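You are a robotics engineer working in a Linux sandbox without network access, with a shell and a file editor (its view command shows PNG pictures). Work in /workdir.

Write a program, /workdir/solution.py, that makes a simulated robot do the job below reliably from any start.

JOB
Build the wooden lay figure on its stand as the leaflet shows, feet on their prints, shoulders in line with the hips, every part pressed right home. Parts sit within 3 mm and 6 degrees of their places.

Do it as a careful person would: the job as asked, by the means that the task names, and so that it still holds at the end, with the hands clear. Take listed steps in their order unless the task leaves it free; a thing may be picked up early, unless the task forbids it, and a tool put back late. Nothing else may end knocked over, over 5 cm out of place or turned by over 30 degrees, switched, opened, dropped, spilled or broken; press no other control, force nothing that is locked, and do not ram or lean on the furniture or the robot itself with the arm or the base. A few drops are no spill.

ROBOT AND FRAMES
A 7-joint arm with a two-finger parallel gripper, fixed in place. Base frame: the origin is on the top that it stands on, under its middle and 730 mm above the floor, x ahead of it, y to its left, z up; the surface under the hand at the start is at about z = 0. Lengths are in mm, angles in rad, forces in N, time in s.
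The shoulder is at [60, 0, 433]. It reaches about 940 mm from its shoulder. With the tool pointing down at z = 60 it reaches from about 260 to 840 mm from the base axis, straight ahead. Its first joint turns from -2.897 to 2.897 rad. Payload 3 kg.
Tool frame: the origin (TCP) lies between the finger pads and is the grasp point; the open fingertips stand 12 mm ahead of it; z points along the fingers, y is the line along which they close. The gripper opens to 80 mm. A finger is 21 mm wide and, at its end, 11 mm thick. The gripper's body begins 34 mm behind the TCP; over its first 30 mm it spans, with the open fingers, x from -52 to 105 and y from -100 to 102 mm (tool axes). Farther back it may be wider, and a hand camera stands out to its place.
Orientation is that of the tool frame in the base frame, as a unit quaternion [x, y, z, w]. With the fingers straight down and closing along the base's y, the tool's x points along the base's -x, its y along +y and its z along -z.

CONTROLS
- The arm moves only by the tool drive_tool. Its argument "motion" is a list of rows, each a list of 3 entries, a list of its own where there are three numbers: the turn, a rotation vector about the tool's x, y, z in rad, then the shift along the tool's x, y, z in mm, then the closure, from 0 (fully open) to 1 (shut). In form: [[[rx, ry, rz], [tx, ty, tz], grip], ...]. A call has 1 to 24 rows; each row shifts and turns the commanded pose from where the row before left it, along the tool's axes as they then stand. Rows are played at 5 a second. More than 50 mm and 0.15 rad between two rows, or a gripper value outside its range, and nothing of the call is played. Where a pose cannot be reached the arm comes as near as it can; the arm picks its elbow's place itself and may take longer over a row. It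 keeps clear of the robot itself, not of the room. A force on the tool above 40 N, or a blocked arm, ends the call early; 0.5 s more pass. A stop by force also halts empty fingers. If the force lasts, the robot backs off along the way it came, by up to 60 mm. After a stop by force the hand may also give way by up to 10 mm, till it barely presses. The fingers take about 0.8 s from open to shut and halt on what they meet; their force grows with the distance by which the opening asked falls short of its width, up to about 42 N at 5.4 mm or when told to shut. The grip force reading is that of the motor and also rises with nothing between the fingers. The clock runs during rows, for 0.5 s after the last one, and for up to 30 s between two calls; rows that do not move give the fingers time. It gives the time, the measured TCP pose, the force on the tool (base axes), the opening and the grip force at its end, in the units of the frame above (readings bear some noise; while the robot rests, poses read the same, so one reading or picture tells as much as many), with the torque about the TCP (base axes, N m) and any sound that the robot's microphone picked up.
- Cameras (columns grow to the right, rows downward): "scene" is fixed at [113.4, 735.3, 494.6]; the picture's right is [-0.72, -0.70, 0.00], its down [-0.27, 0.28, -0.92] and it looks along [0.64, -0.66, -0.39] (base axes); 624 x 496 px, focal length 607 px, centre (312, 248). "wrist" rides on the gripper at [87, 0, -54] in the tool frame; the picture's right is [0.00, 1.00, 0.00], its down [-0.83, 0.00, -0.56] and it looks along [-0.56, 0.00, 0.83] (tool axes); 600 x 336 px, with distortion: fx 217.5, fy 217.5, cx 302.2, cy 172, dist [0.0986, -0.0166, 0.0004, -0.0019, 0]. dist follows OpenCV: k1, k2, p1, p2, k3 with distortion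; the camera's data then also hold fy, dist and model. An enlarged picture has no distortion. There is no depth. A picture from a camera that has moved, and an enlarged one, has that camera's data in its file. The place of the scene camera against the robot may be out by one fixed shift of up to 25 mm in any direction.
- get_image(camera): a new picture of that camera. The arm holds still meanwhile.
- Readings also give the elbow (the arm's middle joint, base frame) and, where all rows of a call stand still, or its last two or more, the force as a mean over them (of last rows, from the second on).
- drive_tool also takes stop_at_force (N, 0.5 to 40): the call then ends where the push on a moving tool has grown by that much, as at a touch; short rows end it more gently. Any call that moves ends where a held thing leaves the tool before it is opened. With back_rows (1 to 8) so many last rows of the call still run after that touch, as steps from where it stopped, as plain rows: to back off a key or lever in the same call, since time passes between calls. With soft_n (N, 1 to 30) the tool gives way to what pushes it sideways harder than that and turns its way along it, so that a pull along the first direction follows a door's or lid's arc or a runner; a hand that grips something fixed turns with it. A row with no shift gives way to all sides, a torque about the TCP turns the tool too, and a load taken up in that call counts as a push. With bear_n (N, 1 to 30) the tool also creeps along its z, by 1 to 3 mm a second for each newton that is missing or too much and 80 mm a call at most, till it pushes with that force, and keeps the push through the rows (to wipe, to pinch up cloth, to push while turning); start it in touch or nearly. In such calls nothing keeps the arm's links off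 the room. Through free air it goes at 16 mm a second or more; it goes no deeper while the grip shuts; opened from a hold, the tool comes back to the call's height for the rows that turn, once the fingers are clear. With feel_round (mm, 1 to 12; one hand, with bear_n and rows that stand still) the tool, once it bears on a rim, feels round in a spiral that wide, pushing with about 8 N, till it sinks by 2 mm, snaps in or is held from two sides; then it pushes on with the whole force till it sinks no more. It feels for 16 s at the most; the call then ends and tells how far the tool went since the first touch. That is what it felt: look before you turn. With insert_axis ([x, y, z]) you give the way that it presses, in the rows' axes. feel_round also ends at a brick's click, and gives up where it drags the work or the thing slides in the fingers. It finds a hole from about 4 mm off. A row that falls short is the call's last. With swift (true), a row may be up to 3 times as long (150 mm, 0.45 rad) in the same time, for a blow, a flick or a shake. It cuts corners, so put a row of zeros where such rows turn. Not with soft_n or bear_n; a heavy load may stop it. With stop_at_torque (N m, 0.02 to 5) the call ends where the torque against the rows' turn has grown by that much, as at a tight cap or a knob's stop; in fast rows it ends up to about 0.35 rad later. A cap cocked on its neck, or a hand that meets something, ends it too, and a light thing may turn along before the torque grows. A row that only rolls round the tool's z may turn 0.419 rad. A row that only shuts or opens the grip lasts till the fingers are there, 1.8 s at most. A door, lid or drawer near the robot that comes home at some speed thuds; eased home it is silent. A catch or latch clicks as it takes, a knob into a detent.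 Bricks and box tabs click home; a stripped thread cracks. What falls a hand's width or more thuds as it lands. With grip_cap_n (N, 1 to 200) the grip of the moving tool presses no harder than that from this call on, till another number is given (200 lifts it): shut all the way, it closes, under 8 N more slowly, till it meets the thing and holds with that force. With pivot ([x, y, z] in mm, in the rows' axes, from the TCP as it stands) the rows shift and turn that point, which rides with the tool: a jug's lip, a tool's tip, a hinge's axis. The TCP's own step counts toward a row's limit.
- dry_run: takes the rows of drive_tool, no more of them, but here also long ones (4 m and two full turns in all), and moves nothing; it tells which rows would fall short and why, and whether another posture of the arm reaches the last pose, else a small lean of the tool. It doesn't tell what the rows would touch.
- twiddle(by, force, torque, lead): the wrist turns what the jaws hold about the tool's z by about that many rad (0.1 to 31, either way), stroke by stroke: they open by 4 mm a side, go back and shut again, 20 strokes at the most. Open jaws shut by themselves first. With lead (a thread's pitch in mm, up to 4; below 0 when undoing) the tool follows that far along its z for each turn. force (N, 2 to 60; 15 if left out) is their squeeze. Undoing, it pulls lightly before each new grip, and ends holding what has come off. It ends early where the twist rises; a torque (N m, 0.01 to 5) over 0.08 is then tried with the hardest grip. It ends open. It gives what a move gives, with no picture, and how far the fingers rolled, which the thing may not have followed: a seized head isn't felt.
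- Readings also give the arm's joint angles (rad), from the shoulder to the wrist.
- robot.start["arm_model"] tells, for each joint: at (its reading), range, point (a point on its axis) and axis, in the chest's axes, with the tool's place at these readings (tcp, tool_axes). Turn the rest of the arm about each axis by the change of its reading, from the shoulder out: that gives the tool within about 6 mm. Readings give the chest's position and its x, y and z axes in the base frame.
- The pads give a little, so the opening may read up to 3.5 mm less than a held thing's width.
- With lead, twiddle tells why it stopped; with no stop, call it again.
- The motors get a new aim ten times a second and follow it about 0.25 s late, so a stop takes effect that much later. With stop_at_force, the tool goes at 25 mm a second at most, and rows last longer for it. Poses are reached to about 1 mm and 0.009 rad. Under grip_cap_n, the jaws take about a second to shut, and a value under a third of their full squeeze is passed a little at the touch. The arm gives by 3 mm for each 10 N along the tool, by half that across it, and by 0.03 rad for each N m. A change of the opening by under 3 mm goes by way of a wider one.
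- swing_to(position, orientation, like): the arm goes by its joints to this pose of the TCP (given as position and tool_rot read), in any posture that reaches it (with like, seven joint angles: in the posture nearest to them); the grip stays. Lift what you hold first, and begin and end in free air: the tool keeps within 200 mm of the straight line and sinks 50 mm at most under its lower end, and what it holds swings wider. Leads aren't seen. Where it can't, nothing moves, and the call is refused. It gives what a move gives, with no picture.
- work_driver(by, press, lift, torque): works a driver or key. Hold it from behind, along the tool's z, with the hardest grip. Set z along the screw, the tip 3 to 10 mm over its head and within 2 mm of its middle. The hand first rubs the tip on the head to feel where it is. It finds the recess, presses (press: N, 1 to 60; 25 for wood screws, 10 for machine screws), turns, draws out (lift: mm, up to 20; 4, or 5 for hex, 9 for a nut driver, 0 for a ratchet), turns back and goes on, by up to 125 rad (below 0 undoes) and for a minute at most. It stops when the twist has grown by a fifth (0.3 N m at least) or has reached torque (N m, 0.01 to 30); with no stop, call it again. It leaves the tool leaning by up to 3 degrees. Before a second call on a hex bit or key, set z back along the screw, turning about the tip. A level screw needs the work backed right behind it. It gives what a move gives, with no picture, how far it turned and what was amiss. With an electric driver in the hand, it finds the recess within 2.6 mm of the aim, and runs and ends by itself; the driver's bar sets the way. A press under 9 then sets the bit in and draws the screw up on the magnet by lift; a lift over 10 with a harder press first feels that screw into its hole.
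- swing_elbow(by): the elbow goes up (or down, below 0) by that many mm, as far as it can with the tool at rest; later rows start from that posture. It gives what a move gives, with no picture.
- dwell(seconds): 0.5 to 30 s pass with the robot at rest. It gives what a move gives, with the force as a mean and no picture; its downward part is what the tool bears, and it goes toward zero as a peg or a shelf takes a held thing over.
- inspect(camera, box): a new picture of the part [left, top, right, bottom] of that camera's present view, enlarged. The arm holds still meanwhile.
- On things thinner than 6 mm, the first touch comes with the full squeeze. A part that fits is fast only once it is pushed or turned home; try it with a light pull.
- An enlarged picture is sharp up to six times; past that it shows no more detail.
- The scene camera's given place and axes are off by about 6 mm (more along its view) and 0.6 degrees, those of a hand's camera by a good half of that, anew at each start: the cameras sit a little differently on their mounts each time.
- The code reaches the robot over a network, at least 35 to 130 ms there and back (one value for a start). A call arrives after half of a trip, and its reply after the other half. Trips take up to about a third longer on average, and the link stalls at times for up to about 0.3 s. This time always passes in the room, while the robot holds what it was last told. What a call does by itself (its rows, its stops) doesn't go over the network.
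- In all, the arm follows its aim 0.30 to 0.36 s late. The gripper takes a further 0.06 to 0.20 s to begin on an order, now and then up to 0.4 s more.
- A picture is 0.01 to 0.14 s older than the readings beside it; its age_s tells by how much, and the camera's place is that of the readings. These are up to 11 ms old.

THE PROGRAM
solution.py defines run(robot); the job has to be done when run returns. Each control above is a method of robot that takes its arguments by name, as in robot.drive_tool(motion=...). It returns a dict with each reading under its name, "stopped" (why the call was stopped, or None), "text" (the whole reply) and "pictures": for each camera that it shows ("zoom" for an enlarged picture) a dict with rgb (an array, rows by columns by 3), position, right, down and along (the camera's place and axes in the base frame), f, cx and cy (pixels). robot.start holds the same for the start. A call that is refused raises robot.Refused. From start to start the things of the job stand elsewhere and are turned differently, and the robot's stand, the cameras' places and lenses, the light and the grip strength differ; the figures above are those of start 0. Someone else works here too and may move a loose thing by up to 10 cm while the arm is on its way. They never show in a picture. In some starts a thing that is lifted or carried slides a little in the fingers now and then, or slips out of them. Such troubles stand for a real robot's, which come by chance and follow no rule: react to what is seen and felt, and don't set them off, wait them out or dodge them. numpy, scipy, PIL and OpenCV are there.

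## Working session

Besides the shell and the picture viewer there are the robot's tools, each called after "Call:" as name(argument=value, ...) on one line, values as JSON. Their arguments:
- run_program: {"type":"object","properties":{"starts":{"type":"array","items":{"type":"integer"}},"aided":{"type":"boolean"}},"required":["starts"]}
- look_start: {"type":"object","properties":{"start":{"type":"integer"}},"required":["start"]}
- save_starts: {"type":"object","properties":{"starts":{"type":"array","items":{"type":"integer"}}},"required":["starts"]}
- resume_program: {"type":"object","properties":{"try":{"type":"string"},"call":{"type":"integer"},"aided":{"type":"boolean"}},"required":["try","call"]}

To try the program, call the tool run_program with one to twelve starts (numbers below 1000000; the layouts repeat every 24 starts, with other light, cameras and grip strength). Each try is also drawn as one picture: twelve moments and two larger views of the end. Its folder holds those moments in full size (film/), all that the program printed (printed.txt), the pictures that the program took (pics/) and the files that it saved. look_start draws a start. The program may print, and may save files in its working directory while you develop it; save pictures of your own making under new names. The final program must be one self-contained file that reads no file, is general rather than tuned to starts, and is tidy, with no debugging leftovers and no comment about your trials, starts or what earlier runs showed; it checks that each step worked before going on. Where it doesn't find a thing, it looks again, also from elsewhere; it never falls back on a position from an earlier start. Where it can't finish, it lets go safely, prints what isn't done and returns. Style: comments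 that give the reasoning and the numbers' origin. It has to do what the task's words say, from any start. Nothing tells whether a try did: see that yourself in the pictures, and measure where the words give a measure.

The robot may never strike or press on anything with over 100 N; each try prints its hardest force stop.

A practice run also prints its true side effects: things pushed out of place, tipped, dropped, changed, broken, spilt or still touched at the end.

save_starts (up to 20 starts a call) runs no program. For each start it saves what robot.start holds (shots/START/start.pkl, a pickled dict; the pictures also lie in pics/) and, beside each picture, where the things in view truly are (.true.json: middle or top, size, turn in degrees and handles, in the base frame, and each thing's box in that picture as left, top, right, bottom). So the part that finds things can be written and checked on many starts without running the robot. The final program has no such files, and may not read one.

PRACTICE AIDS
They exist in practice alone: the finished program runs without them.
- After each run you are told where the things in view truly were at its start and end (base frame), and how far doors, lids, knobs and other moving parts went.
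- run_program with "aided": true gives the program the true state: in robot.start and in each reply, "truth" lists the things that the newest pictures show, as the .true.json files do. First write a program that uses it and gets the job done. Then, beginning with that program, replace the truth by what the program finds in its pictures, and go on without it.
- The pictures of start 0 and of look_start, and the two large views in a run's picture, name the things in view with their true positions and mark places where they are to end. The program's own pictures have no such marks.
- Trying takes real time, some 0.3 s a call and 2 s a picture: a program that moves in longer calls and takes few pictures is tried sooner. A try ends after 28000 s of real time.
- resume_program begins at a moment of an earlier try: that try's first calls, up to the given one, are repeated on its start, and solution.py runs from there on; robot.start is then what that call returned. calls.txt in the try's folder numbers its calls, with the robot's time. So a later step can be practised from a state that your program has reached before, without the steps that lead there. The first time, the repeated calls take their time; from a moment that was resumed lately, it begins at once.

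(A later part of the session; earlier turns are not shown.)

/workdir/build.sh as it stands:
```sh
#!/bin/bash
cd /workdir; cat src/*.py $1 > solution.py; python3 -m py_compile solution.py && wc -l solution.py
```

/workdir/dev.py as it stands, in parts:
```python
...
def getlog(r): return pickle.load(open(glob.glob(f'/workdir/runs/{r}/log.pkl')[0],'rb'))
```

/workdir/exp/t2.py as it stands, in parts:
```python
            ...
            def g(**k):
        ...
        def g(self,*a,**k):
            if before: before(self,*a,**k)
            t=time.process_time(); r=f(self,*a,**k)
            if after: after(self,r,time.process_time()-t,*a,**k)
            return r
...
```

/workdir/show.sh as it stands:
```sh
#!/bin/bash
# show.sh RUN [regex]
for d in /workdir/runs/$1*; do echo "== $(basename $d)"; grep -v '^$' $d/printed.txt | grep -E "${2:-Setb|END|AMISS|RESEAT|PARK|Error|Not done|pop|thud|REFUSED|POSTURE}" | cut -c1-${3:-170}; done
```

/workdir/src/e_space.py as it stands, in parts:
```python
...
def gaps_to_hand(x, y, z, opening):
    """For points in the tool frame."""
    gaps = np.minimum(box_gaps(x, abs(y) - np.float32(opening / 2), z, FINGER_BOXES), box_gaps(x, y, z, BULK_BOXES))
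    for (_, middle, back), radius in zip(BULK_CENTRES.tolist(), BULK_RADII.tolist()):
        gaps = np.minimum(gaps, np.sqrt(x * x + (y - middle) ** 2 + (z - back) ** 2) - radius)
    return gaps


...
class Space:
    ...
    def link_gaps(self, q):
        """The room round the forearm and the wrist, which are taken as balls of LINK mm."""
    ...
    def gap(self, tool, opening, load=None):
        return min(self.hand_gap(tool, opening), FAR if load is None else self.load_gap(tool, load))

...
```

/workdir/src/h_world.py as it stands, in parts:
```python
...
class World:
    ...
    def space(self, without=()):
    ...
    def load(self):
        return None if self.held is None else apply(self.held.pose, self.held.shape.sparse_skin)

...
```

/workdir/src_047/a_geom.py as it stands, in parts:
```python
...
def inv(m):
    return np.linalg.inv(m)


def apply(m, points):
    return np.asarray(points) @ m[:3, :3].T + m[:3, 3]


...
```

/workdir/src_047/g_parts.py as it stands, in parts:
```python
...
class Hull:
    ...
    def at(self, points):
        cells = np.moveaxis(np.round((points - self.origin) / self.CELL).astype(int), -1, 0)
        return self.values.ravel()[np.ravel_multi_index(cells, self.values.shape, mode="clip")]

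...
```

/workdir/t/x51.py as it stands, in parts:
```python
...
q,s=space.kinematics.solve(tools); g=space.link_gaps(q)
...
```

Call:
run_program(starts=[130,131,132,134,135,136,137,138,139,140,141,142], aided=true)

```text
start 130: the program ran to its end; ended at 1079 s after 622 calls; force stops 0; side effects: none; picture: runs/048_start130/film.png
truly, at the start (base frame, mm): wooden pelvis middle [535.0, 201.0, 27.0], turned -140.0 degrees; wooden arm middle [352.0, 15.0, 73.0], turned -180.0 degrees; wooden arm middle [494.0, -24.0, 14.0], turned -180.0 degrees; wooden foot middle [664.0, 228.0, 23.0], turned -64.0 degrees; wooden shin middle [872.0, 84.0, 41.0], turned 147.0 degrees; wooden thigh middle [834.0, -30.0, 45.0], turned 97.0 degrees; wooden foot middle [383.0, 249.0, 23.0], turned 130.0 degrees; wooden shin middle [762.0, 307.0, 33.0], turned 118.0 degrees; wooden thigh middle [861.0, 229.0, 45.0], turned -137.0 degrees; waist ball middle [237.0, 191.0, 14.0], turned 174.0 degrees; wooden chest middle [464.0, 229.0, 35.0], turned -90.0 degrees; neck piece middle [285.0, 222.0, 21.0], turned -58.0 degrees; egg-shaped head middle [858.0, 183.0, 25.0], turned -165.0 degrees; figure stand middle [580.0, 100.0, 23.0], turned -180.0 degrees; lay figure work mat middle [580.0, 110.0, 59.0], turned -180.0 degrees; lay figure leaflet middle [571.0, -194.0, 133.0], turned -177.0 degrees
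truly, at the end (base frame, mm): wooden pelvis middle [581.0, 100.0, 187.0], turned 180.0 degrees; wooden arm middle [619.0, 100.0, 213.0], turned 0.0 degrees; wooden arm middle [542.0, 100.0, 213.0], turned -180.0 degrees; wooden foot middle [566.0, 109.0, 43.0], turned 179.0 degrees; wooden shin middle [566.0, 100.0, 81.0], turned -35.0 degrees; wooden thigh middle [595.0, 100.0, 141.0], turned -89.0 degrees; wooden foot middle [595.0, 109.0, 43.0], turned 179.0 degrees; wooden shin middle [595.0, 100.0, 81.0], turned -72.0 degrees; wooden thigh middle [566.0, 100.0, 141.0], turned 42.0 degrees; waist ball middle [581.0, 100.0, 210.0], turned 151.0 degrees; wooden chest middle [581.0, 100.0, 240.0], turned 0.0 degrees; neck piece middle [581.0, 100.0, 271.0], turned 50.0 degrees; egg-shaped head middle [581.0, 100.0, 291.0], turned 70.0 degrees; figure stand middle [580.0, 100.0, 23.0], turned 180.0 degrees; lay figure work mat middle [580.0, 110.0, 59.0], turned -180.0 degrees

start 131: the program ran to its end; ended at 810 s after 519 calls; force stops 0; side effects: none; picture: runs/048_start131/film.png
truly, at the start (base frame, mm): wooden pelvis middle [384.0, 276.0, 27.0], turned 33.0 degrees; wooden arm middle [352.0, 15.0, 73.0], turned -180.0 degrees; wooden arm middle [428.0, 15.0, 73.0], turned 0.0 degrees; wooden foot middle [700.0, 27.0, 23.0], turned 6.0 degrees; wooden shin middle [839.0, -34.0, 41.0], turned 168.0 degrees; wooden thigh middle [771.0, 291.0, 37.0], turned -122.0 degrees; wooden foot middle [525.0, 202.0, 23.0], turned 119.0 degrees; wooden shin middle [676.0, 252.0, 41.0], turned 64.0 degrees; wooden thigh middle [607.0, -11.0, 45.0], turned -164.0 degrees; waist ball middle [632.0, 294.0, 16.0], turned -103.0 degrees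; wooden chest middle [471.0, 147.0, 35.0], turned -88.0 degrees; neck piece middle [664.0, 29.0, 21.0], turned -118.0 degrees; egg-shaped head middle [460.0, 59.0, 25.0], turned 124.0 degrees; figure stand middle [580.0, 100.0, 23.0], turned 180.0 degrees; lay figure work mat middle [580.0, 110.0, 59.0], turned -180.0 degrees; lay figure leaflet middle [627.0, -205.0, 133.0], turned -175.0 degrees
truly, at the end (base frame, mm): wooden pelvis middle [580.0, 99.0, 187.0], turned -179.0 degrees; wooden arm middle [542.0, 98.0, 213.0], turned -179.0 degrees; wooden arm middle [618.0, 100.0, 213.0], turned 1.0 degrees; wooden foot middle [565.0, 109.0, 43.0], turned -180.0 degrees; wooden shin middle [595.0, 99.0, 81.0], turned -23.0 degrees; wooden thigh middle [566.0, 99.0, 141.0], turned 39.0 degrees; wooden foot middle [594.0, 109.0, 43.0], turned -179.0 degrees; wooden shin middle [566.0, 99.0, 81.0], turned 160.0 degrees; wooden thigh middle [595.0, 99.0, 141.0], turned 36.0 degrees; waist ball middle [580.0, 99.0, 210.0], turned -91.0 degrees; wooden chest middle [580.0, 99.0, 240.0], turned -179.0 degrees; neck piece middle [580.0, 99.0, 271.0], turned -55.0 degrees; egg-shaped head middle [580.0, 99.0, 290.0], turned 40.0 degrees

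start 132: the program ran to its end; ended at 902 s after 534 calls; force stops 0; side effects: none; picture: runs/048_start132/film.png
truly, at the start (base frame, mm): wooden pelvis middle [97.0, 385.0, 27.0], turned -58.0 degrees; wooden arm middle [238.0, 259.0, 73.0], turned -135.0 degrees; wooden arm middle [292.0, 313.0, 73.0], turned 45.0 degrees; wooden foot middle [266.0, 692.0, 15.0], turned -78.0 degrees; wooden shin middle [280.0, 571.0, 41.0], turned 85.0 degrees; wooden thigh middle [421.0, 528.0, 45.0], turned -153.0 degrees; wooden foot middle [207.0, 624.0, 15.0], turned 103.0 degrees; wooden shin middle [544.0, 499.0, 41.0], turned 40.0 degrees; wooden thigh middle [385.0, 675.0, 45.0], turned -88.0 degrees; waist ball middle [166.0, 582.0, 16.0], turned 89.0 degrees; wooden chest middle [124.0, 269.0, 35.0], turned 130.0 degrees; neck piece middle [317.0, 375.0, 21.0], turned 115.0 degrees; egg-shaped head middle [537.0, 675.0, 25.0], turned -103.0 degrees; figure stand middle [339.0, 481.0, 23.0], turned -135.0 degrees; lay figure work mat middle [332.0, 488.0, 59.0], turned -135.0 degrees; lay figure leaflet middle [549.0, 251.0, 133.0], turned -130.0 degrees
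truly, at the end (base frame, mm): wooden pelvis middle [340.0, 481.0, 187.0], turned -135.0 degrees; wooden arm middle [313.0, 454.0, 213.0], turned -135.0 degrees; wooden arm middle [366.0, 508.0, 213.0], turned 45.0 degrees; wooden foot middle [343.0, 497.0, 43.0], turned -134.0 degrees; wooden shin middle [330.0, 470.0, 81.0], turned -178.0 degrees; wooden thigh middle [330.0, 470.0, 141.0], turned -137.0 degrees; wooden foot middle [323.0, 477.0, 43.0], turned -135.0 degrees; wooden shin middle [350.0, 491.0, 81.0], turned 52.0 degrees; wooden thigh middle [350.0, 491.0, 141.0], turned 97.0 degrees; waist ball middle [340.0, 481.0, 210.0], turned -127.0 degrees; wooden chest middle [340.0, 481.0, 240.0], turned 45.0 degrees; neck piece middle [340.0, 481.0, 271.0], turned 167.0 degrees; egg-shaped head middle [340.0, 481.0, 291.0], turned -172.0 degrees

start 134: the program ran to its end; ended at 1041 s after 605 calls; force stops 0; side effects: none; picture: runs/048_start134/film.png
truly, at the start (base frame, mm): wooden pelvis middle [744.0, 29.0, 27.0], turned 93.0 degrees; wooden arm middle [352.0, -35.0, 73.0], turned -180.0 degrees; wooden arm middle [428.0, -35.0, 73.0], turned 0.0 degrees; wooden foot middle [702.0, -30.0, 23.0], turned 169.0 degrees; wooden shin middle [800.0, 30.0, 41.0], turned -46.0 degrees; wooden thigh middle [541.0, -77.0, 45.0], turned 52.0 degrees; wooden foot middle [481.0, 241.0, 20.0], turned 6.0 degrees; wooden shin middle [619.0, 197.0, 41.0], turned 163.0 degrees; wooden thigh middle [802.0, -57.0, 45.0], turned -87.0 degrees; waist ball middle [570.0, 152.0, 22.0], turned 134.0 degrees; wooden chest middle [240.0, 16.0, 16.0], turned 90.0 degrees; neck piece middle [364.0, 208.0, 21.0], turned -145.0 degrees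; egg-shaped head middle [649.0, -90.0, 25.0], turned -153.0 degrees; figure stand middle [580.0, 50.0, 23.0], turned 180.0 degrees; lay figure work mat middle [580.0, 60.0, 59.0], turned -180.0 degrees; lay figure leaflet middle [698.0, -229.0, 133.0], turned -179.0 degrees
truly, at the end (base frame, mm): wooden pelvis middle [581.0, 50.0, 187.0], turned 180.0 degrees; wooden arm middle [543.0, 50.0, 213.0], turned -180.0 degrees; wooden arm middle [619.0, 50.0, 213.0], turned 0.0 degrees; wooden foot middle [566.0, 60.0, 43.0], turned 180.0 degrees; wooden shin middle [595.0, 50.0, 81.0], turned 158.0 degrees; wooden thigh middle [595.0, 50.0, 141.0], turned 145.0 degrees; wooden foot middle [595.0, 60.0, 43.0], turned -180.0 degrees; wooden shin middle [566.0, 50.0, 81.0], turned -92.0 degrees; wooden thigh middle [566.0, 50.0, 141.0], turned 89.0 degrees; waist ball middle [581.0, 50.0, 210.0], turned -12.0 degrees; wooden chest middle [581.0, 50.0, 240.0], turned 0.0 degrees; neck piece middle [581.0, 50.0, 271.0], turned -38.0 degrees; egg-shaped head middle [580.0, 50.0, 291.0], turned -63.0 degrees

start 135: the program ran to its end; ended at 1292 s after 732 calls; force stops 0; side effects: none; picture: runs/048_start135/film.png
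truly, at the start (base frame, mm): wooden pelvis middle [289.0, 556.0, 25.0], turned 83.0 degrees; wooden arm middle [238.0, 118.0, 73.0], turned -135.0 degrees; wooden arm middle [307.0, 200.0, 15.0], turned -92.0 degrees; wooden foot middle [187.0, 479.0, 15.0], turned 62.0 degrees; wooden shin middle [471.0, 445.0, 41.0], turned -124.0 degrees; wooden thigh middle [425.0, 653.0, 45.0], turned 144.0 degrees; wooden foot middle [591.0, 407.0, 23.0], turned 20.0 degrees; wooden shin middle [429.0, 418.0, 41.0], turned -29.0 degrees; wooden thigh middle [185.0, 358.0, 45.0], turned 164.0 degrees; waist ball middle [386.0, 222.0, 22.0], turned -147.0 degrees; wooden chest middle [96.0, 253.0, 35.0], turned 27.0 degrees; neck piece middle [223.0, 199.0, 21.0], turned -4.0 degrees; egg-shaped head middle [249.0, 265.0, 20.0], turned 85.0 degrees; figure stand middle [339.0, 339.0, 23.0], turned -135.0 degrees; lay figure work mat middle [332.0, 346.0, 59.0], turned -135.0 degrees; lay figure leaflet middle [514.0, 74.0, 133.0], turned -133.0 degrees
truly, at the end (base frame, mm): wooden pelvis middle [341.0, 339.0, 187.0], turned -135.0 degrees; wooden arm middle [313.0, 313.0, 213.0], turned -136.0 degrees; wooden arm middle [368.0, 366.0, 213.0], turned 44.0 degrees; wooden foot middle [323.0, 336.0, 43.0], turned -135.0 degrees; wooden shin middle [351.0, 349.0, 81.0], turned -21.0 degrees; wooden thigh middle [330.0, 329.0, 141.0], turned -53.0 degrees; wooden foot middle [344.0, 356.0, 43.0], turned -136.0 degrees; wooden shin middle [330.0, 329.0, 81.0], turned -20.0 degrees; wooden thigh middle [351.0, 349.0, 141.0], turned 132.0 degrees; waist ball middle [341.0, 339.0, 210.0], turned -73.0 degrees; wooden chest middle [341.0, 339.0, 240.0], turned -136.0 degrees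; neck piece middle [341.0, 339.0, 271.0], turned -116.0 degrees; egg-shaped head middle [340.0, 340.0, 291.0], turned 25.0 degrees; lay figure leaflet middle [514.0, 74.0, 133.0], turned -133.0 degrees

start 136: the program ran to its end; ended at 862 s after 539 calls; force stops 0; side effects: none; picture: runs/048_start136/film.png
truly, at the start (base frame, mm): wooden pelvis middle [311.0, 238.0, 27.0], turned 84.0 degrees; wooden arm middle [352.0, 115.0, 73.0], turned -180.0 degrees; wooden arm middle [428.0, 115.0, 73.0], turned 0.0 degrees; wooden foot middle [677.0, 311.0, 23.0], turned -93.0 degrees; wooden shin middle [737.0, 373.0, 41.0], turned 80.0 degrees; wooden thigh middle [841.0, 355.0, 45.0], turned -19.0 degrees; wooden foot middle [847.0, 114.0, 23.0], turned -161.0 degrees; wooden shin middle [523.0, 89.0, 41.0], turned -63.0 degrees; wooden thigh middle [818.0, 249.0, 45.0], turned -154.0 degrees; waist ball middle [238.0, 254.0, 14.0], turned 24.0 degrees; wooden chest middle [449.0, 345.0, 35.0], turned -55.0 degrees; neck piece middle [626.0, 369.0, 21.0], turned 74.0 degrees; egg-shaped head middle [678.0, 64.0, 25.0], turned -163.0 degrees; lay figure leaflet middle [506.0, -104.0, 133.0], turned -173.0 degrees; figure stand middle [580.0, 200.0, 23.0], turned 180.0 degrees; lay figure work mat middle [580.0, 210.0, 59.0], turned -180.0 degrees
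truly, at the end (base frame, mm): wooden pelvis middle [581.0, 200.0, 187.0], turned 0.0 degrees; wooden arm middle [542.0, 200.0, 213.0], turned 179.0 degrees; wooden arm middle [619.0, 199.0, 213.0], turned -1.0 degrees; wooden foot middle [566.0, 210.0, 43.0], turned 179.0 degrees; wooden shin middle [566.0, 200.0, 81.0], turned -106.0 degrees; wooden thigh middle [566.0, 200.0, 141.0], turned 142.0 degrees; wooden foot middle [595.0, 210.0, 43.0], turned 179.0 degrees; wooden shin middle [595.0, 200.0, 81.0], turned 64.0 degrees; wooden thigh middle [595.0, 200.0, 141.0], turned -3.0 degrees; waist ball middle [581.0, 200.0, 210.0], turned -97.0 degrees; wooden chest middle [581.0, 200.0, 240.0], turned -1.0 degrees; neck piece middle [581.0, 200.0, 271.0], turned -8.0 degrees; egg-shaped head middle [580.0, 200.0, 290.0], turned -78.0 degrees; lay figure leaflet middle [506.0, -104.0, 133.0], turned -173.0 degrees

start 137: the program ran to its end; ended at 1001 s after 579 calls; force stops 0; side effects: none; picture: runs/048_start137/film.png
truly, at the start (base frame, mm): wooden pelvis middle [248.0, 161.0, 27.0], turned -156.0 degrees; wooden arm middle [401.0, 245.0, 15.0], turned -85.0 degrees; wooden arm middle [434.0, 172.0, 73.0], turned 45.0 degrees; wooden foot middle [611.0, 631.0, 23.0], turned -121.0 degrees; wooden shin middle [629.0, 285.0, 41.0], turned 19.0 degrees; wooden thigh middle [508.0, 218.0, 45.0], turned 122.0 degrees; wooden foot middle [349.0, 387.0, 23.0], turned -99.0 degrees; wooden shin middle [344.0, 293.0, 41.0], turned -132.0 degrees; wooden thigh middle [683.0, 522.0, 45.0], turned -163.0 degrees; waist ball middle [434.0, 49.0, 17.0], turned 42.0 degrees; wooden chest middle [579.0, 417.0, 35.0], turned 91.0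 degrees; neck piece middle [448.0, 426.0, 21.0], turned 178.0 degrees; egg-shaped head middle [602.0, 479.0, 25.0], turned -139.0 degrees
truly, at the end (base frame, mm): wooden pelvis middle [481.0, 339.0, 187.0], turned -135.0 degrees; wooden arm middle [454.0, 312.0, 213.0], turned -134.0 degrees; wooden arm middle [507.0, 366.0, 213.0], turned 46.0 degrees; wooden foot middle [484.0, 356.0, 43.0], turned -137.0 degrees; wooden shin middle [491.0, 349.0, 81.0], turned -126.0 degrees; wooden thigh middle [470.0, 329.0, 141.0], turned 136.0 degrees; wooden foot middle [463.0, 335.0, 43.0], turned -133.0 degrees; wooden shin middle [470.0, 329.0, 81.0], turned 70.0 degrees; wooden thigh middle [491.0, 349.0, 141.0], turned 28.0 degrees; waist ball middle [481.0, 339.0, 210.0], turned -80.0 degrees; wooden chest middle [481.0, 339.0, 240.0], turned 46.0 degrees; neck piece middle [481.0, 339.0, 271.0], turned 111.0 degrees; egg-shaped head middle [480.0, 339.0, 291.0], turned 122.0 degrees; figure stand middle [480.0, 339.0, 23.0], turned -135.0 degrees; lay figure work mat middle [474.0, 346.0, 59.0], turned -135.0 degrees; lay figure leaflet middle [694.0, 160.0, 133.0], turned -136.0 degrees

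start 138: the program ran to its end; ended at 864 s after 529 calls; force stops 0; side effects: none; picture: runs/048_start138/film.png
truly, at the start (base frame, mm): wooden pelvis middle [340.0, 83.0, 27.0], turned -12.0 degrees; wooden arm middle [402.0, -35.0, 73.0], turned -180.0 degrees; wooden arm middle [478.0, -35.0, 73.0], turned 0.0 degrees; wooden foot middle [825.0, 181.0, 23.0], turned 50.0 degrees; wooden shin middle [734.0, -56.0, 41.0], turned -155.0 degrees; wooden thigh middle [590.0, -61.0, 45.0], turned -39.0 degrees; wooden foot middle [651.0, 135.0, 23.0], turned -91.0 degrees; wooden shin middle [698.0, 241.0, 33.0], turned -29.0 degrees; wooden thigh middle [647.0, -39.0, 45.0], turned 28.0 degrees; waist ball middle [350.0, -99.0, 22.0], turned -58.0 degrees; wooden chest middle [531.0, 207.0, 35.0], turned 67.0 degrees; neck piece middle [343.0, 131.0, 21.0], turned 163.0 degrees; egg-shaped head middle [898.0, 132.0, 25.0], turned 146.0 degrees; lay figure leaflet middle [612.0, -237.0, 133.0], turned -179.0 degrees
truly, at the end (base frame, mm): wooden pelvis middle [630.0, 50.0, 187.0], turned 0.0 degrees; wooden arm middle [592.0, 50.0, 213.0], turned -180.0 degrees; wooden arm middle [668.0, 50.0, 213.0], turned 0.0 degrees; wooden foot middle [645.0, 59.0, 43.0], turned -180.0 degrees; wooden shin middle [616.0, 50.0, 81.0], turned -117.0 degrees; wooden thigh middle [645.0, 50.0, 141.0], turned 176.0 degrees; wooden foot middle [616.0, 59.0, 43.0], turned 180.0 degrees; wooden shin middle [645.0, 50.0, 81.0], turned -2.0 degrees; wooden thigh middle [616.0, 50.0, 141.0], turned -77.0 degrees; waist ball middle [630.0, 50.0, 210.0], turned 168.0 degrees; wooden chest middle [630.0, 50.0, 241.0], turned -180.0 degrees; neck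 piece middle [630.0, 50.0, 271.0], turned 161.0 degrees; egg-shaped head middle [630.0, 50.0, 291.0], turned -155.0 degrees

start 139: the program ran to its end; ended at 850 s after 518 calls; force stops 0; side effects: none; picture: runs/048_start139/film.png
truly, at the start (base frame, mm): wooden pelvis middle [680.0, -8.0, 27.0], turned -69.0 degrees; wooden arm middle [402.0, 15.0, 73.0], turned -180.0 degrees; wooden arm middle [478.0, 15.0, 73.0], turned 0.0 degrees; wooden foot middle [824.0, 297.0, 19.0], turned -158.0 degrees; wooden shin middle [777.0, 267.0, 41.0], turned -143.0 degrees; wooden thigh middle [819.0, 75.0, 45.0], turned 143.0 degrees; wooden foot middle [580.0, 199.0, 23.0], turned 38.0 degrees; wooden shin middle [579.0, 249.0, 41.0], turned -26.0 degrees; wooden thigh middle [890.0, 72.0, 45.0], turned 49.0 degrees; waist ball middle [280.0, 228.0, 14.0], turned -91.0 degrees; wooden chest middle [739.0, 193.0, 35.0], turned 163.0 degrees; neck piece middle [378.0, 243.0, 21.0], turned 105.0 degrees; egg-shaped head middle [515.0, -38.0, 25.0], turned 65.0 degrees; figure stand middle [630.0, 100.0, 23.0], turned 180.0 degrees; lay figure work mat middle [630.0, 110.0, 59.0], turned -180.0 degrees
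truly, at the end (base frame, mm): wooden pelvis middle [630.0, 100.0, 187.0], turned 0.0 degrees; wooden arm middle [592.0, 101.0, 213.0], turned 180.0 degrees; wooden arm middle [668.0, 101.0, 213.0], turned 0.0 degrees; wooden foot middle [644.0, 110.0, 43.0], turned -179.0 degrees; wooden shin middle [644.0, 100.0, 81.0], turned 24.0 degrees; wooden thigh middle [615.0, 100.0, 141.0], turned -58.0 degrees; wooden foot middle [615.0, 110.0, 43.0], turned 179.0 degrees; wooden shin middle [615.0, 100.0, 81.0], turned 63.0 degrees; wooden thigh middle [644.0, 100.0, 141.0], turned -128.0 degrees; waist ball middle [630.0, 100.0, 210.0], turned 135.0 degrees; wooden chest middle [630.0, 101.0, 240.0], turned 180.0 degrees; neck piece middle [630.0, 101.0, 271.0], turned -139.0 degrees; egg-shaped head middle [630.0, 101.0, 291.0], turned 137.0 degrees

start 140: the program ran to its end; ended at 1037 s after 580 calls; force stops 0; side effects: none; picture: runs/048_start140/film.png
truly, at the start (base frame, mm): wooden pelvis middle [610.0, 270.0, 27.0], turned 47.0 degrees; wooden arm middle [352.0, 65.0, 73.0], turned -180.0 degrees; wooden arm middle [428.0, 65.0, 73.0], turned 0.0 degrees; wooden foot middle [869.0, 249.0, 23.0], turned 61.0 degrees; wooden shin middle [589.0, 340.0, 33.0], turned 0.0 degrees; wooden thigh middle [779.0, 112.0, 45.0], turned 147.0 degrees; wooden foot middle [755.0, 281.0, 23.0], turned -86.0 degrees; wooden shin middle [802.0, 218.0, 41.0], turned 55.0 degrees; wooden thigh middle [796.0, 322.0, 45.0], turned 144.0 degrees; waist ball middle [343.0, 133.0, 22.0], turned 58.0 degrees; wooden chest middle [685.0, 91.0, 35.0], turned -64.0 degrees; neck piece middle [281.0, 308.0, 21.0], turned 93.0 degrees; egg-shaped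 head middle [479.0, 105.0, 25.0], turned -48.0 degrees; figure stand middle [580.0, 150.0, 23.0], turned 180.0 degrees; lay figure work mat middle [580.0, 160.0, 59.0], turned -180.0 degrees
truly, at the end (base frame, mm): wooden pelvis middle [580.0, 150.0, 187.0], turned -1.0 degrees; wooden arm middle [542.0, 150.0, 213.0], turned 180.0 degrees; wooden arm middle [619.0, 150.0, 213.0], turned 0.0 degrees; wooden foot middle [566.0, 160.0, 43.0], turned -179.0 degrees; wooden shin middle [566.0, 150.0, 81.0], turned -61.0 degrees; wooden thigh middle [566.0, 150.0, 141.0], turned 104.0 degrees; wooden foot middle [595.0, 159.0, 43.0], turned 180.0 degrees; wooden shin middle [595.0, 150.0, 81.0], turned -59.0 degrees; wooden thigh middle [595.0, 150.0, 141.0], turned -47.0 degrees; waist ball middle [580.0, 150.0, 210.0], turned -155.0 degrees; wooden chest middle [580.0, 150.0, 240.0], turned 0.0 degrees; neck piece middle [580.0, 150.0, 271.0], turned 122.0 degrees; egg-shaped head middle [580.0, 150.0, 291.0], turned 63.0 degrees; figure stand middle [580.0, 150.0, 23.0], turned 180.0 degrees; lay figure work mat middle [580.0, 160.0, 59.0], turned -180.0 degrees

start 141: the program ran to its end; ended at 840 s after 530 calls; force stops 0; side effects: none; picture: runs/048_start141/film.png
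truly, at the start (base frame, mm): wooden pelvis middle [531.0, -432.0, 27.0], turned 140.0 degrees; wooden arm middle [259.0, -238.0, 73.0], turned 135.0 degrees; wooden arm middle [313.0, -292.0, 73.0], turned -45.0 degrees; wooden foot middle [519.0, -246.0, 23.0], turned 59.0 degrees; wooden shin middle [602.0, -362.0, 41.0], turned -155.0 degrees; wooden thigh middle [605.0, -305.0, 45.0], turned 146.0 degrees; wooden foot middle [583.0, -604.0, 23.0], turned 171.0 degrees; wooden shin middle [355.0, -414.0, 41.0], turned 66.0 degrees; wooden thigh middle [317.0, -362.0, 45.0], turned -65.0 degrees; waist ball middle [407.0, -267.0, 22.0], turned -49.0 degrees; wooden chest middle [658.0, -441.0, 35.0], turned 104.0 degrees; neck piece middle [328.0, -255.0, 21.0], turned -79.0 degrees; egg-shaped head middle [591.0, -249.0, 25.0], turned -127.0 degrees
truly, at the end (base frame, mm): wooden pelvis middle [480.0, -339.0, 187.0], turned 135.0 degrees; wooden arm middle [453.0, -313.0, 213.0], turned 136.0 degrees; wooden arm middle [508.0, -366.0, 213.0], turned -44.0 degrees; wooden foot middle [497.0, -343.0, 43.0], turned 135.0 degrees; wooden shin middle [470.0, -329.0, 81.0], turned 50.0 degrees; wooden thigh middle [470.0, -329.0, 141.0], turned 102.0 degrees; wooden foot middle [476.0, -322.0, 43.0], turned 136.0 degrees; wooden shin middle [490.0, -350.0, 81.0], turned 90.0 degrees; wooden thigh middle [490.0, -350.0, 141.0], turned -23.0 degrees; waist ball middle [480.0, -339.0, 210.0], turned -149.0 degrees; wooden chest middle [480.0, -339.0, 240.0], turned 136.0 degrees; neck piece middle [480.0, -339.0, 271.0], turned 169.0 degrees; egg-shaped head middle [480.0, -339.0, 291.0], turned 146.0 degrees; lay figure leaflet middle [214.0, -509.0, 133.0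], turned 141.0 degrees

start 142: the program ran to its end; ended at 997 s after 595 calls; force stops 0; side effects: none; picture: runs/048_start142/film.png
truly, at the start (base frame, mm): wooden pelvis middle [776.0, 185.0, 27.0], turned -93.0 degrees; wooden arm middle [352.0, 15.0, 73.0], turned -180.0 degrees; wooden arm middle [428.0, 15.0, 73.0], turned 0.0 degrees; wooden foot middle [605.0, 233.0, 23.0], turned 110.0 degrees; wooden shin middle [672.0, 44.0, 41.0], turned 51.0 degrees; wooden thigh middle [737.0, 112.0, 45.0], turned 58.0 degrees; wooden foot middle [515.0, 299.0, 15.0], turned -4.0 degrees; wooden shin middle [879.0, 59.0, 41.0], turned 139.0 degrees; wooden thigh middle [629.0, -21.0, 45.0], turned 70.0 degrees; waist ball middle [461.0, 194.0, 22.0], turned 120.0 degrees; wooden chest middle [678.0, 257.0, 35.0], turned -114.0 degrees; neck piece middle [394.0, 81.0, 21.0], turned -5.0 degrees; egg-shaped head middle [812.0, 77.0, 25.0], turned -176.0 degrees
truly, at the end (base frame, mm): wooden pelvis middle [580.0, 100.0, 187.0], turned 180.0 degrees; wooden arm middle [542.0, 101.0, 213.0], turned 180.0 degrees; wooden arm middle [618.0, 100.0, 213.0], turned 0.0 degrees; wooden foot middle [566.0, 110.0, 43.0], turned 180.0 degrees; wooden shin middle [595.0, 100.0, 81.0], turned 76.0 degrees; wooden thigh middle [565.0, 100.0, 141.0], turned -115.0 degrees; wooden foot middle [595.0, 110.0, 43.0], turned 180.0 degrees; wooden shin middle [565.0, 100.0, 81.0], turned -26.0 degrees; wooden thigh middle [595.0, 100.0, 141.0], turned -35.0 degrees; waist ball middle [580.0, 100.0, 210.0], turned 61.0 degrees; wooden chest middle [580.0, 100.0, 240.0], turned 180.0 degrees; neck piece middle [580.0, 100.0, 271.0], turned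 112.0 degrees; egg-shaped head middle [580.0, 100.0, 291.0], turned -54.0 degrees; figure stand middle [580.0, 100.0, 23.0], turned 180.0 degrees
```

```bash
cd /workdir && cp -r src src_048 && ./show.sh 048 'Setb|END|AMISS|RESEAT|PARK|Error|Not done|built|pop|thud|REFUSED|TOES' 125 | cut -c1-125
```

```text
== 048_start130
#408 t695   PARK
The figure is built.
#622 t1078 END built 13 setbacks 0 open 0 cpu 171
== 048_start131
The figure is built.
#519 t810 END built 13 setbacks 0 open 0 cpu 121
== 048_start132
The figure is built.
#534 t902 END built 13 setbacks 0 open 0 cpu 162
== 048_start134
Setback: a move was stopped (stopped in row 10: the held thing left the tool; the commanded pose is now the measured one).
#443 t797   REFUSED [-0.08  0.18 -0.02  2.75 -0.08  0.6  -0.04] [359.68 -34.02 146.59]
The figure is built.
#605 t1041 END built 13 setbacks 1 open 0 cpu 162
== 048_start135
#427 t736   PARK
#568 t1014   PARK
The figure is built.
#732 t1292 END built 13 setbacks 0 open 0 cpu 246
== 048_start136
The figure is built.
#539 t862 END built 13 setbacks 0 open 0 cpu 115
== 048_start137
#71 t162   PARK
Setback: the foot needs another grip.
The figure is built.
#579 t1001 END built 13 setbacks 1 open 0 cpu 163
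== 048_start138
#195 t336   PARK
The figure is built.
#529 t864 END built 13 setbacks 0 open 0 cpu 125
== 048_start139
The figure is built.
#518 t850 END built 13 setbacks 0 open 0 cpu 127
== 048_start140
#95 t232   PARK
Setback: a move was stopped (stopped in row 7: the force on the tool changed by as much as was asked; the commanded pose now 
The figure is built.
#580 t1036 END built 13 setbacks 1 open 0 cpu 264
== 048_start141
The figure is built.
#530 t840 END built 13 setbacks 0 open 0 cpu 127
== 048_start142
#468 t782     . drive_tool stopped in row 12: the held thing left the tool; t F [-0.5, 0.8, 0.9] w 0.2 ['heard: thud']
Setback: a move was stopped (stopped in row 12: the held thing left the tool; the commanded pose is now the measured one).
The figure is built.
#595 t997 END built 13 setbacks 1 open 0 cpu 142
```

```bash
cd /workdir && ./show.sh 048_start140 '.' 190 | awk -F'[# ]' '$2>=50 && $2<=135 || /Setb/' | grep -v judge | head -24; ./show.sh 048_start137 '.' 190 | awk -F'[# ]' '$2>=50 && $2<=110 || /Setb/' | grep -v judge| head -12
```

```text
#51 t134   refit 0.79 [ 0.5  0.3 -0.1]
#59 t148   lifted w 13.2
#61 t148   measure 0.72 slide [ 0.1  0.2 -0. ] [0.3 0.2 0.1] w 13.2 
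#61 t148   mount cost 0.1 tilt 12
#70 t165   measure 0.77 slide [ 0.7  0.3 -0.5] [ 0.1 -0.5  0.1] w 13.2 
#73 t169   measure 0.72 slide [ 0.1  0.3 -0.1] [ 0.2 -0.2 -0.5] w 13.2 fig 0.60/148 stand [-0.7 -0.1 -0.5] y-0.1
#74 t174     . drive_tool stopped in row 16: the force on the tool changed b F [0.2, -0.1, -0.2] w 13.2 ['heard: snap']
#78 t178   press True 0.0:0,-0,-0 0.0:-2,-0,5 0.0:-3,-0,5 0.0:-0,0,6
#82 t183   HOME foot 1 open 0
#82 t183   TRUE foot[15.5 10.3 15. ] y0.1 t0.0
#82 t183 choose cpu 45
#82 t183 FETCH shin [802. 218.  42.] cost 0.1 w18 c0,2 t12>12 skew 0 to [420. 275.   9.]
#87 t220   refit 0.84 [ 0.3 -0.1  0. ]
#93 t232   lifted w 16.7
#95 t232   measure 0.80 slide [-0.6  0.2  0.7] [-0.5  1.  -0.6] w 16.7 
#95 t232   PARK
#101 t248     . drive_tool stopped in row 6: the force on the tool changed by F [1.4, 0.3, 0.0] w 16.7 []
#103 t254 choose cpu 30
#103 t254 FETCH foot [870. 249.  24.] cost 4.7 w15 c-3,10 t44>45 skew 0 to [565. 150.  28.]
#109 t294   refit 0.78 [ 0.4 -0.3  0.1]
#117 t308   lifted w 13.2
#119 t308   measure 0.71 slide [-0.3  0.1  0.8] [-0.4  0.5  1.3] w 13.2 
#119 t308   mount cost 0.4 tilt 44
#126 t317   measure 0.76 slide [-0.4  0.1  0.7] [-0.6  0.6  1.2] w 13.2 
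#57 t110 survey 41s 13 of 13 strays 0 chest[579 417] pelvis[248 161] thigh[683 522] thigh[509 219] head[602 479] shin[345 294] shin[629 285] foot[611 631] foot[349 387] neck[448 426] arm[434
#59 t110 scene True [23.4 24.1  4. ]
#59 t110 FETCH foot [611. 631.  24.] cost 3.2 w15 c-6,7 t34>35 skew 0 to [491. 349.  28.]
#64 t150   refit 0.72 [0.7 0.4 0.1]
#69 t162   lifted w 14.6
#71 t162   measure 0.78 slide [-0.   0.1 -0.3] [-1.5 -0.5  1.1] w 14.6 
#71 t162   PARK
#80 t184     . drive_tool stopped in row 6: the force on the tool changed by F [-0.4, -0.5, 0.7] w 14.6 []
#82 t191 TROUBLE
Setback: the foot needs another grip.
#104 t223 survey 13s 13 of 13 strays 0 chest[578 417] pelvis[248 161] thigh[683 522] thigh[509 219] head[602 478] shin[345 294] shin[629 285] foot[349 387] neck[448 426] arm[434 172] arm_[40
#104 t223 FETCH foot [250. 283.  24.] cost 0.8 w15 c0,8 t0>0 skew 0 to [491. 350.  28.]
```

```bash
cd /workdir && ./show.sh 048_start140 '.' 190 | grep -B7 -A4 Setb | grep -v judge; cat > t/q10.py <<'E'
from t.ev import *
from t.sim import *
D=getlog('048_start140'); e=[e for e in D['ev'] if e[0]=='trouble'][0]; c=e[1]
w,V=at('048_start140',c,'trouble'); R=w.robot; sp=w.space()
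print(c,R.tool,R.q,R.opening,'gap',sp.gap(R.tool,R.opening,w.load()),sp.link_gaps(R.q[None]))
P=apply(inv(R.tool),sp.columns.T); g=gaps_to_hand(*P.T.astype(np.float32),R.opening)-sp.margins; k=g.argmin(); print(P[k],sp.columns[:,k],g[k],sp.margins[k])
E
./py t/q10.py
```

```text
#479 t843   HOME neck 12 open 0
#479 t843   TRUE piece[  0.2   0.1 242.7] y-57.5 t0.0
#479 t843 FETCH head [479. 105.  26.] cost 3.8 w25 c0,2 t11>0 skew 14 to [580. 150. 273.]
#486 t870   refit 0.87 [-0.3  0.1 -0.7]
#487 t872     . drive_tool stopped in row 7: the force on the tool changed by F [1.1, -0.2, 0.7] w 46.7 []
#487 t872 TROUBLE
Setback: a move was stopped (stopped in row 7: the force on the tool changed by as much as was asked; the commanded pose now lies on the row's line, as far along as the tool got).
#523 t927 survey 11s 1 of 1 strays 0 head[479 105]
#523 t927 FETCH head [479. 105.  26.] cost 3.3 w25 c0,2 t11>0 skew 14 to [580. 150. 273.]
#531 t957   refit 0.87 [-0.1 -0.2 -0.5]
487 [[ -0.36  -0.91   0.2  477.  ]
 [ -0.93   0.34  -0.1  106.1 ]
 [  0.02  -0.22  -0.98  36.8 ]
 [  0.     0.     0.     1.  ]] [ 0.58  0.74 -0.23  2.53  0.06 -0.26 -0.84] 46.7 gap 3.680034637451172 [19.21]
[ 55.73  34.3  -72.34] [411.65  72.89 101.15] 3.6800498962402344 1.0
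```

```bash
cd /workdir && ./build.sh && python3 t/lint.py; cat src/a_geom.py
```

```text
2226 solution.py
unused []
493     run = np.cumsum(lengths * view.shows(pixels, 3))
494     keep = np.unique(np.searchsorted(run, np.arange(0.5, most if run[-1] else 0) * run[-1] / most))  # evenly spread
765         run = np.cumsum(np.maximum(norm(steps[:, :3, 3]) / 20, norm(rotvec(steps)) / 0.1))
766         marks = np.r_[0, np.searchsorted(run, np.arange(1, run[-1])), len(run)]
2221 def run(robot):
"""Builds the wooden lay figure on its stand, in the leaflet's order.

The wrist camera finds the stand, is calibrated on the stand's prints and surveys the loose parts from all round. Each
part is taken with a grip that also suits its place, measured in the fingers, brought over its pin under the eye of both
cameras and pressed home by feel. Pictures and the joints' snaps tell whether a step has worked; after any setback the
whole table is surveyed anew.
"""
import heapq
import itertools
from collections import Counter
from contextlib import suppress
from copy import copy
from functools import cache, cached_property

import cv2
import numpy as np
from scipy import ndimage
from scipy.optimize import linear_sum_assignment
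from scipy.spatial import ConvexHull, cKDTree
from scipy.spatial.transform import Rotation

# ---------------------------------------------------------------------------
# Poses: 4 x 4 matrices, mm and rad.
# ---------------------------------------------------------------------------
EX, EY, EZ = np.eye(3)


def pose(rot=np.eye(3), at=(0, 0, 0)):
    m = np.zeros((*np.shape(rot)[:-2], 4, 4))
    m[..., :3, :3], m[..., :3, 3], m[..., 3, 3] = rot, at, 1
    return m


def shift(x, y, z):
    return pose(at=(x, y, z))


def turn(vector):
    return pose(Rotation.from_rotvec(vector).as_matrix())


def rotvec(rot):
    """For turns of less than half a round."""
    sine = (rot[..., [2, 0, 1], [1, 2, 0]] - rot[..., [1, 2, 0], [2, 0, 1]]) / 2
    cosine = (rot[..., 0, 0] + rot[..., 1, 1] + rot[..., 2, 2] - 1) / 2
    return unit(sine) * np.arctan2(norm(sine), cosine)[..., None]


def inv(m):
    return np.linalg.inv(m)


def apply(m, points):
    return np.asarray(points) @ m[:3, :3].T + m[:3, 3]


def norm(v):
    return np.sqrt(np.einsum("...i,...i", v, v))


def unit(v):
    return v / (norm(v)[..., None] + 1e-12)


def step(six):
    """The pose for a small shift (first three) and turn (last three)."""
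    return shift(*six[:3]) @ turn(six[3:])


def unstep(m):
    return np.r_[m[:3, 3], rotvec(m)]


def angle_between(a, b):
    return np.arccos(np.clip(unit(a) @ unit(b), -1, 1))


def swing(a, b):
    """The shortest turn that takes direction a to direction b."""
    axis = np.cross(a, b)
    return turn(unit(axis if norm(axis) > 1e-9 else np.cross(a, [.6, .8, 0])) * angle_between(a, b))


def heading(m):
    return np.arctan2(m[1, 0], m[0, 0])


def levelled(m):
    return shift(*m[:3, 3]) @ turn(heading(m) * EZ)


def circle(n):
    return np.arange(n) * 2 * np.pi / n


def grid(*ranges):
    return np.stack(np.meshgrid(*ranges, indexing="ij"), -1).reshape(-1, len(ranges))


# ---------------------------------------------------------------------------
# Shapes: stacks of convex rings ("lofts"), with their edges ready to be
# compared with pictures.
# ---------------------------------------------------------------------------
LIGHT, DARK, STEEL, MARK = range(4)  # pale wood, stained wood, metal, flat paint or hole
SIDES = 24


def lathe(profile, stuff, where=np.eye(4)):
    """Rings round z from rows of (z, radius) or (z, x radius, y radius)."""
    a = circle(SIDES)
    rings = [np.c_[row[1] * np.cos(a), row[-1] * np.sin(a), np.full(SIDES, row[0])] for row in profile]
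    return apply(where, rings), stuff


def prism(outline, z0, z1, stuff, where=np.eye(4)):
    return apply(where, [np.c_[outline, np.full(len(outline), z)] for z in (z0, z1)]), stuff


def box(low, high, stuff=STEEL, where=np.eye(4)):
    corners = [(low[0], low[1]), (high[0], low[1]), (high[0], high[1]), (low[0], high[1])]
    return prism(corners, low[2], high[2], stuff, where)


def ball(centre, radius, stuff):
    a = np.radians([-80, -60, -40, -20, 0, 20, 40, 60, 80])
    return lathe(np.c_[radius * np.sin(a), radius * np.cos(a)], stuff, shift(*centre))


def thin(points, gap):
    """One point for each cube of that size."""
    return points[np.unique(np.floor(points / gap) @ [1, 4096, 4096 ** 2], return_index=True)[1]]


def surface(rings, gap):
    """Points all over a loft, at most `gap` mm apart."""
    grid = np.concatenate([0 * rings[:1] + rings[0].mean(0), rings, 0 * rings[:1] + rings[-1].mean(0)])
    grid = np.concatenate([grid, grid[:, :1]], 1)
    for _ in range(2):
        grid = np.concatenate([np.linspace(a, b, int(norm(b - a).max() / gap) + 2)
                               for a, b in zip(grid[:-1], grid[1:])]).swapaxes(0, 1)
    return grid.reshape(-1, 3)


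class Shape:
    """Edge samples (every `gap` mm), convex blocks and points on the skin of a list of lofts."""

    def __init__(self, lofts, gap=0.8):
        samples, self.lofts, self.planes, self.blocks = [], lofts, [], []
        for rings, stuff in lofts:
            after = np.roll(rings, -1, 1)
            faces = unit(np.cross(after[1:] - rings[:-1], rings[1:] - after[:-1]))
            caps = unit(np.cross(rings, after).sum(1))
            walls = np.concatenate([-caps[:1, None] + 0 * rings[:1], faces, caps[-1:, None] + 0 * rings[:1]])
            for edges in ((rings, after, walls[:-1], walls[1:]),
                          (rings[:-1], rings[1:], np.roll(faces, 1, 1), faces)):
                a, b, left, right = (e.reshape(-1, 3) for e in edges)
                count = np.maximum(1, np.round(norm(b - a) / gap)).astype(int)
                k = np.repeat(np.arange(len(a)), count)
                part = (np.arange(len(k)) - (np.cumsum(count) - count)[k] + 0.5) / count[k]
                samples.append(np.c_[a[k] + part[:, None] * (b - a)[k], unit(b - a)[k], left[k], right[k],
                                     (norm(b - a) / count)[k], np.full(len(k), stuff)])
            for i in range(len(faces) if stuff != MARK else 0):
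                block = rings[i:i + 2].reshape(-1, 3)
                normals = np.r_[np.resize(faces[i], (SIDES, 3)), [-caps[i], caps[i + 1]]]
                # Outer faces are set in a little, so that a shape doesn't hide its own outline.
                inset = np.r_[np.full(SIDES, 0.12), 0.12 * (i == 0), 0.12 * (i == len(faces) - 1)]
                self.planes.append(np.c_[normals, inset - (normals @ block.T).max(1)])
                self.blocks.append((block, stuff))
        samples = np.concatenate(samples)
        self.points, self.tangents, self.left, self.right = (samples[:, i:i + 3] for i in (0, 3, 6, 9))
        self.lengths, self.stuff = samples[:, 12], samples[:, 13].astype(int)
        self.sharp = (self.left * self.right).sum(1) < 0.75
        self.planes = np.array(self.planes, np.float32)
        self.hearts = np.array([b.mean(0) for b, _ in self.blocks])
        self.spans = np.array([norm(b - b.mean(0)).max() for b, _ in self.blocks])
        self.centre = (self.points.min(0) + self.points.max(0)) / 2
        self.radius = norm(self.points - self.centre).max()
        self.skin = thin(np.concatenate([surface(rings, 2 * gap) for rings, _ in lofts]), 2.5 * gap)

    @cached_property
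    def corners(self):
        """Points on which the shape can rest."""
        return thin(self.skin[ConvexHull(self.skin).vertices], 5)

    @cached_property
    def sparse_skin(self):
        return thin(self.skin, 4)

    @cached_property
    def filling(self):
        """A 1 mm grid of the points in its wood."""
        points = grid(*map(np.arange, self.points.min(0), self.points.max(0)))
        return points[Shape([loft for loft in self.lofts if loft[1] <= DARK]).inside(points, 0.12)]

    @property
    def volume(self):
        return len(self.filling)

    @cached_property
    def core(self):
        return self.filling[np.random.default_rng(0).choice(self.volume, 100, replace=False)]

    def hides(self, eye, points):
        """Which points lie behind or inside the shape, seen from `eye` (all in its own frame)."""
        rays = unit(points - eye)
        aside = norm(np.cross(rays[:, None], self.hearts - eye))
        i, k = np.nonzero(aside < self.spans)
        planes = self.planes[k]
        a = planes[:, :, :3] @ eye.astype(np.float32) + planes[:, :, 3]
        b = (planes[:, :, :3] @ points[i, :, None].astype(np.float32))[:, :, 0] + planes[:, :, 3]
        t = a / np.where(a == b, 1e-9, a - b)
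        hit = np.where(a > b, t, 0).max(1, initial=0) < np.where(a > b, 1, t).min(1, initial=1)
        return np.bincount(i[hit], minlength=len(points)) > 0

    def inside(self, points, margin=0.0):
        """Which points lie in the shape or within about `margin` of it."""
        i, k = np.nonzero(norm(points[:, None] - self.hearts) < self.spans + margin)
        depth = (self.planes[k, :, :3] @ points[i, :, None].astype(np.float32))[:, :, 0] + self.planes[k, :, 3]
        return np.bincount(i[depth.max(1, initial=-1e9) < margin], minlength=len(points)) > 0

    def outline(self, eye):
        """The edge samples that face the eye, how long each looks, and whether it is an outline or only a crease."""
        sight = eye - self.points
        left, right = (self.left * sight).sum(1) > 0, (self.right * sight).sum(1) > 0
        k = np.flatnonzero((left != right) | (self.sharp & left & right))
        return k, self.lengths[k] * norm(np.cross(self.tangents[k], unit(sight[k]))), left[k] != right[k]
```

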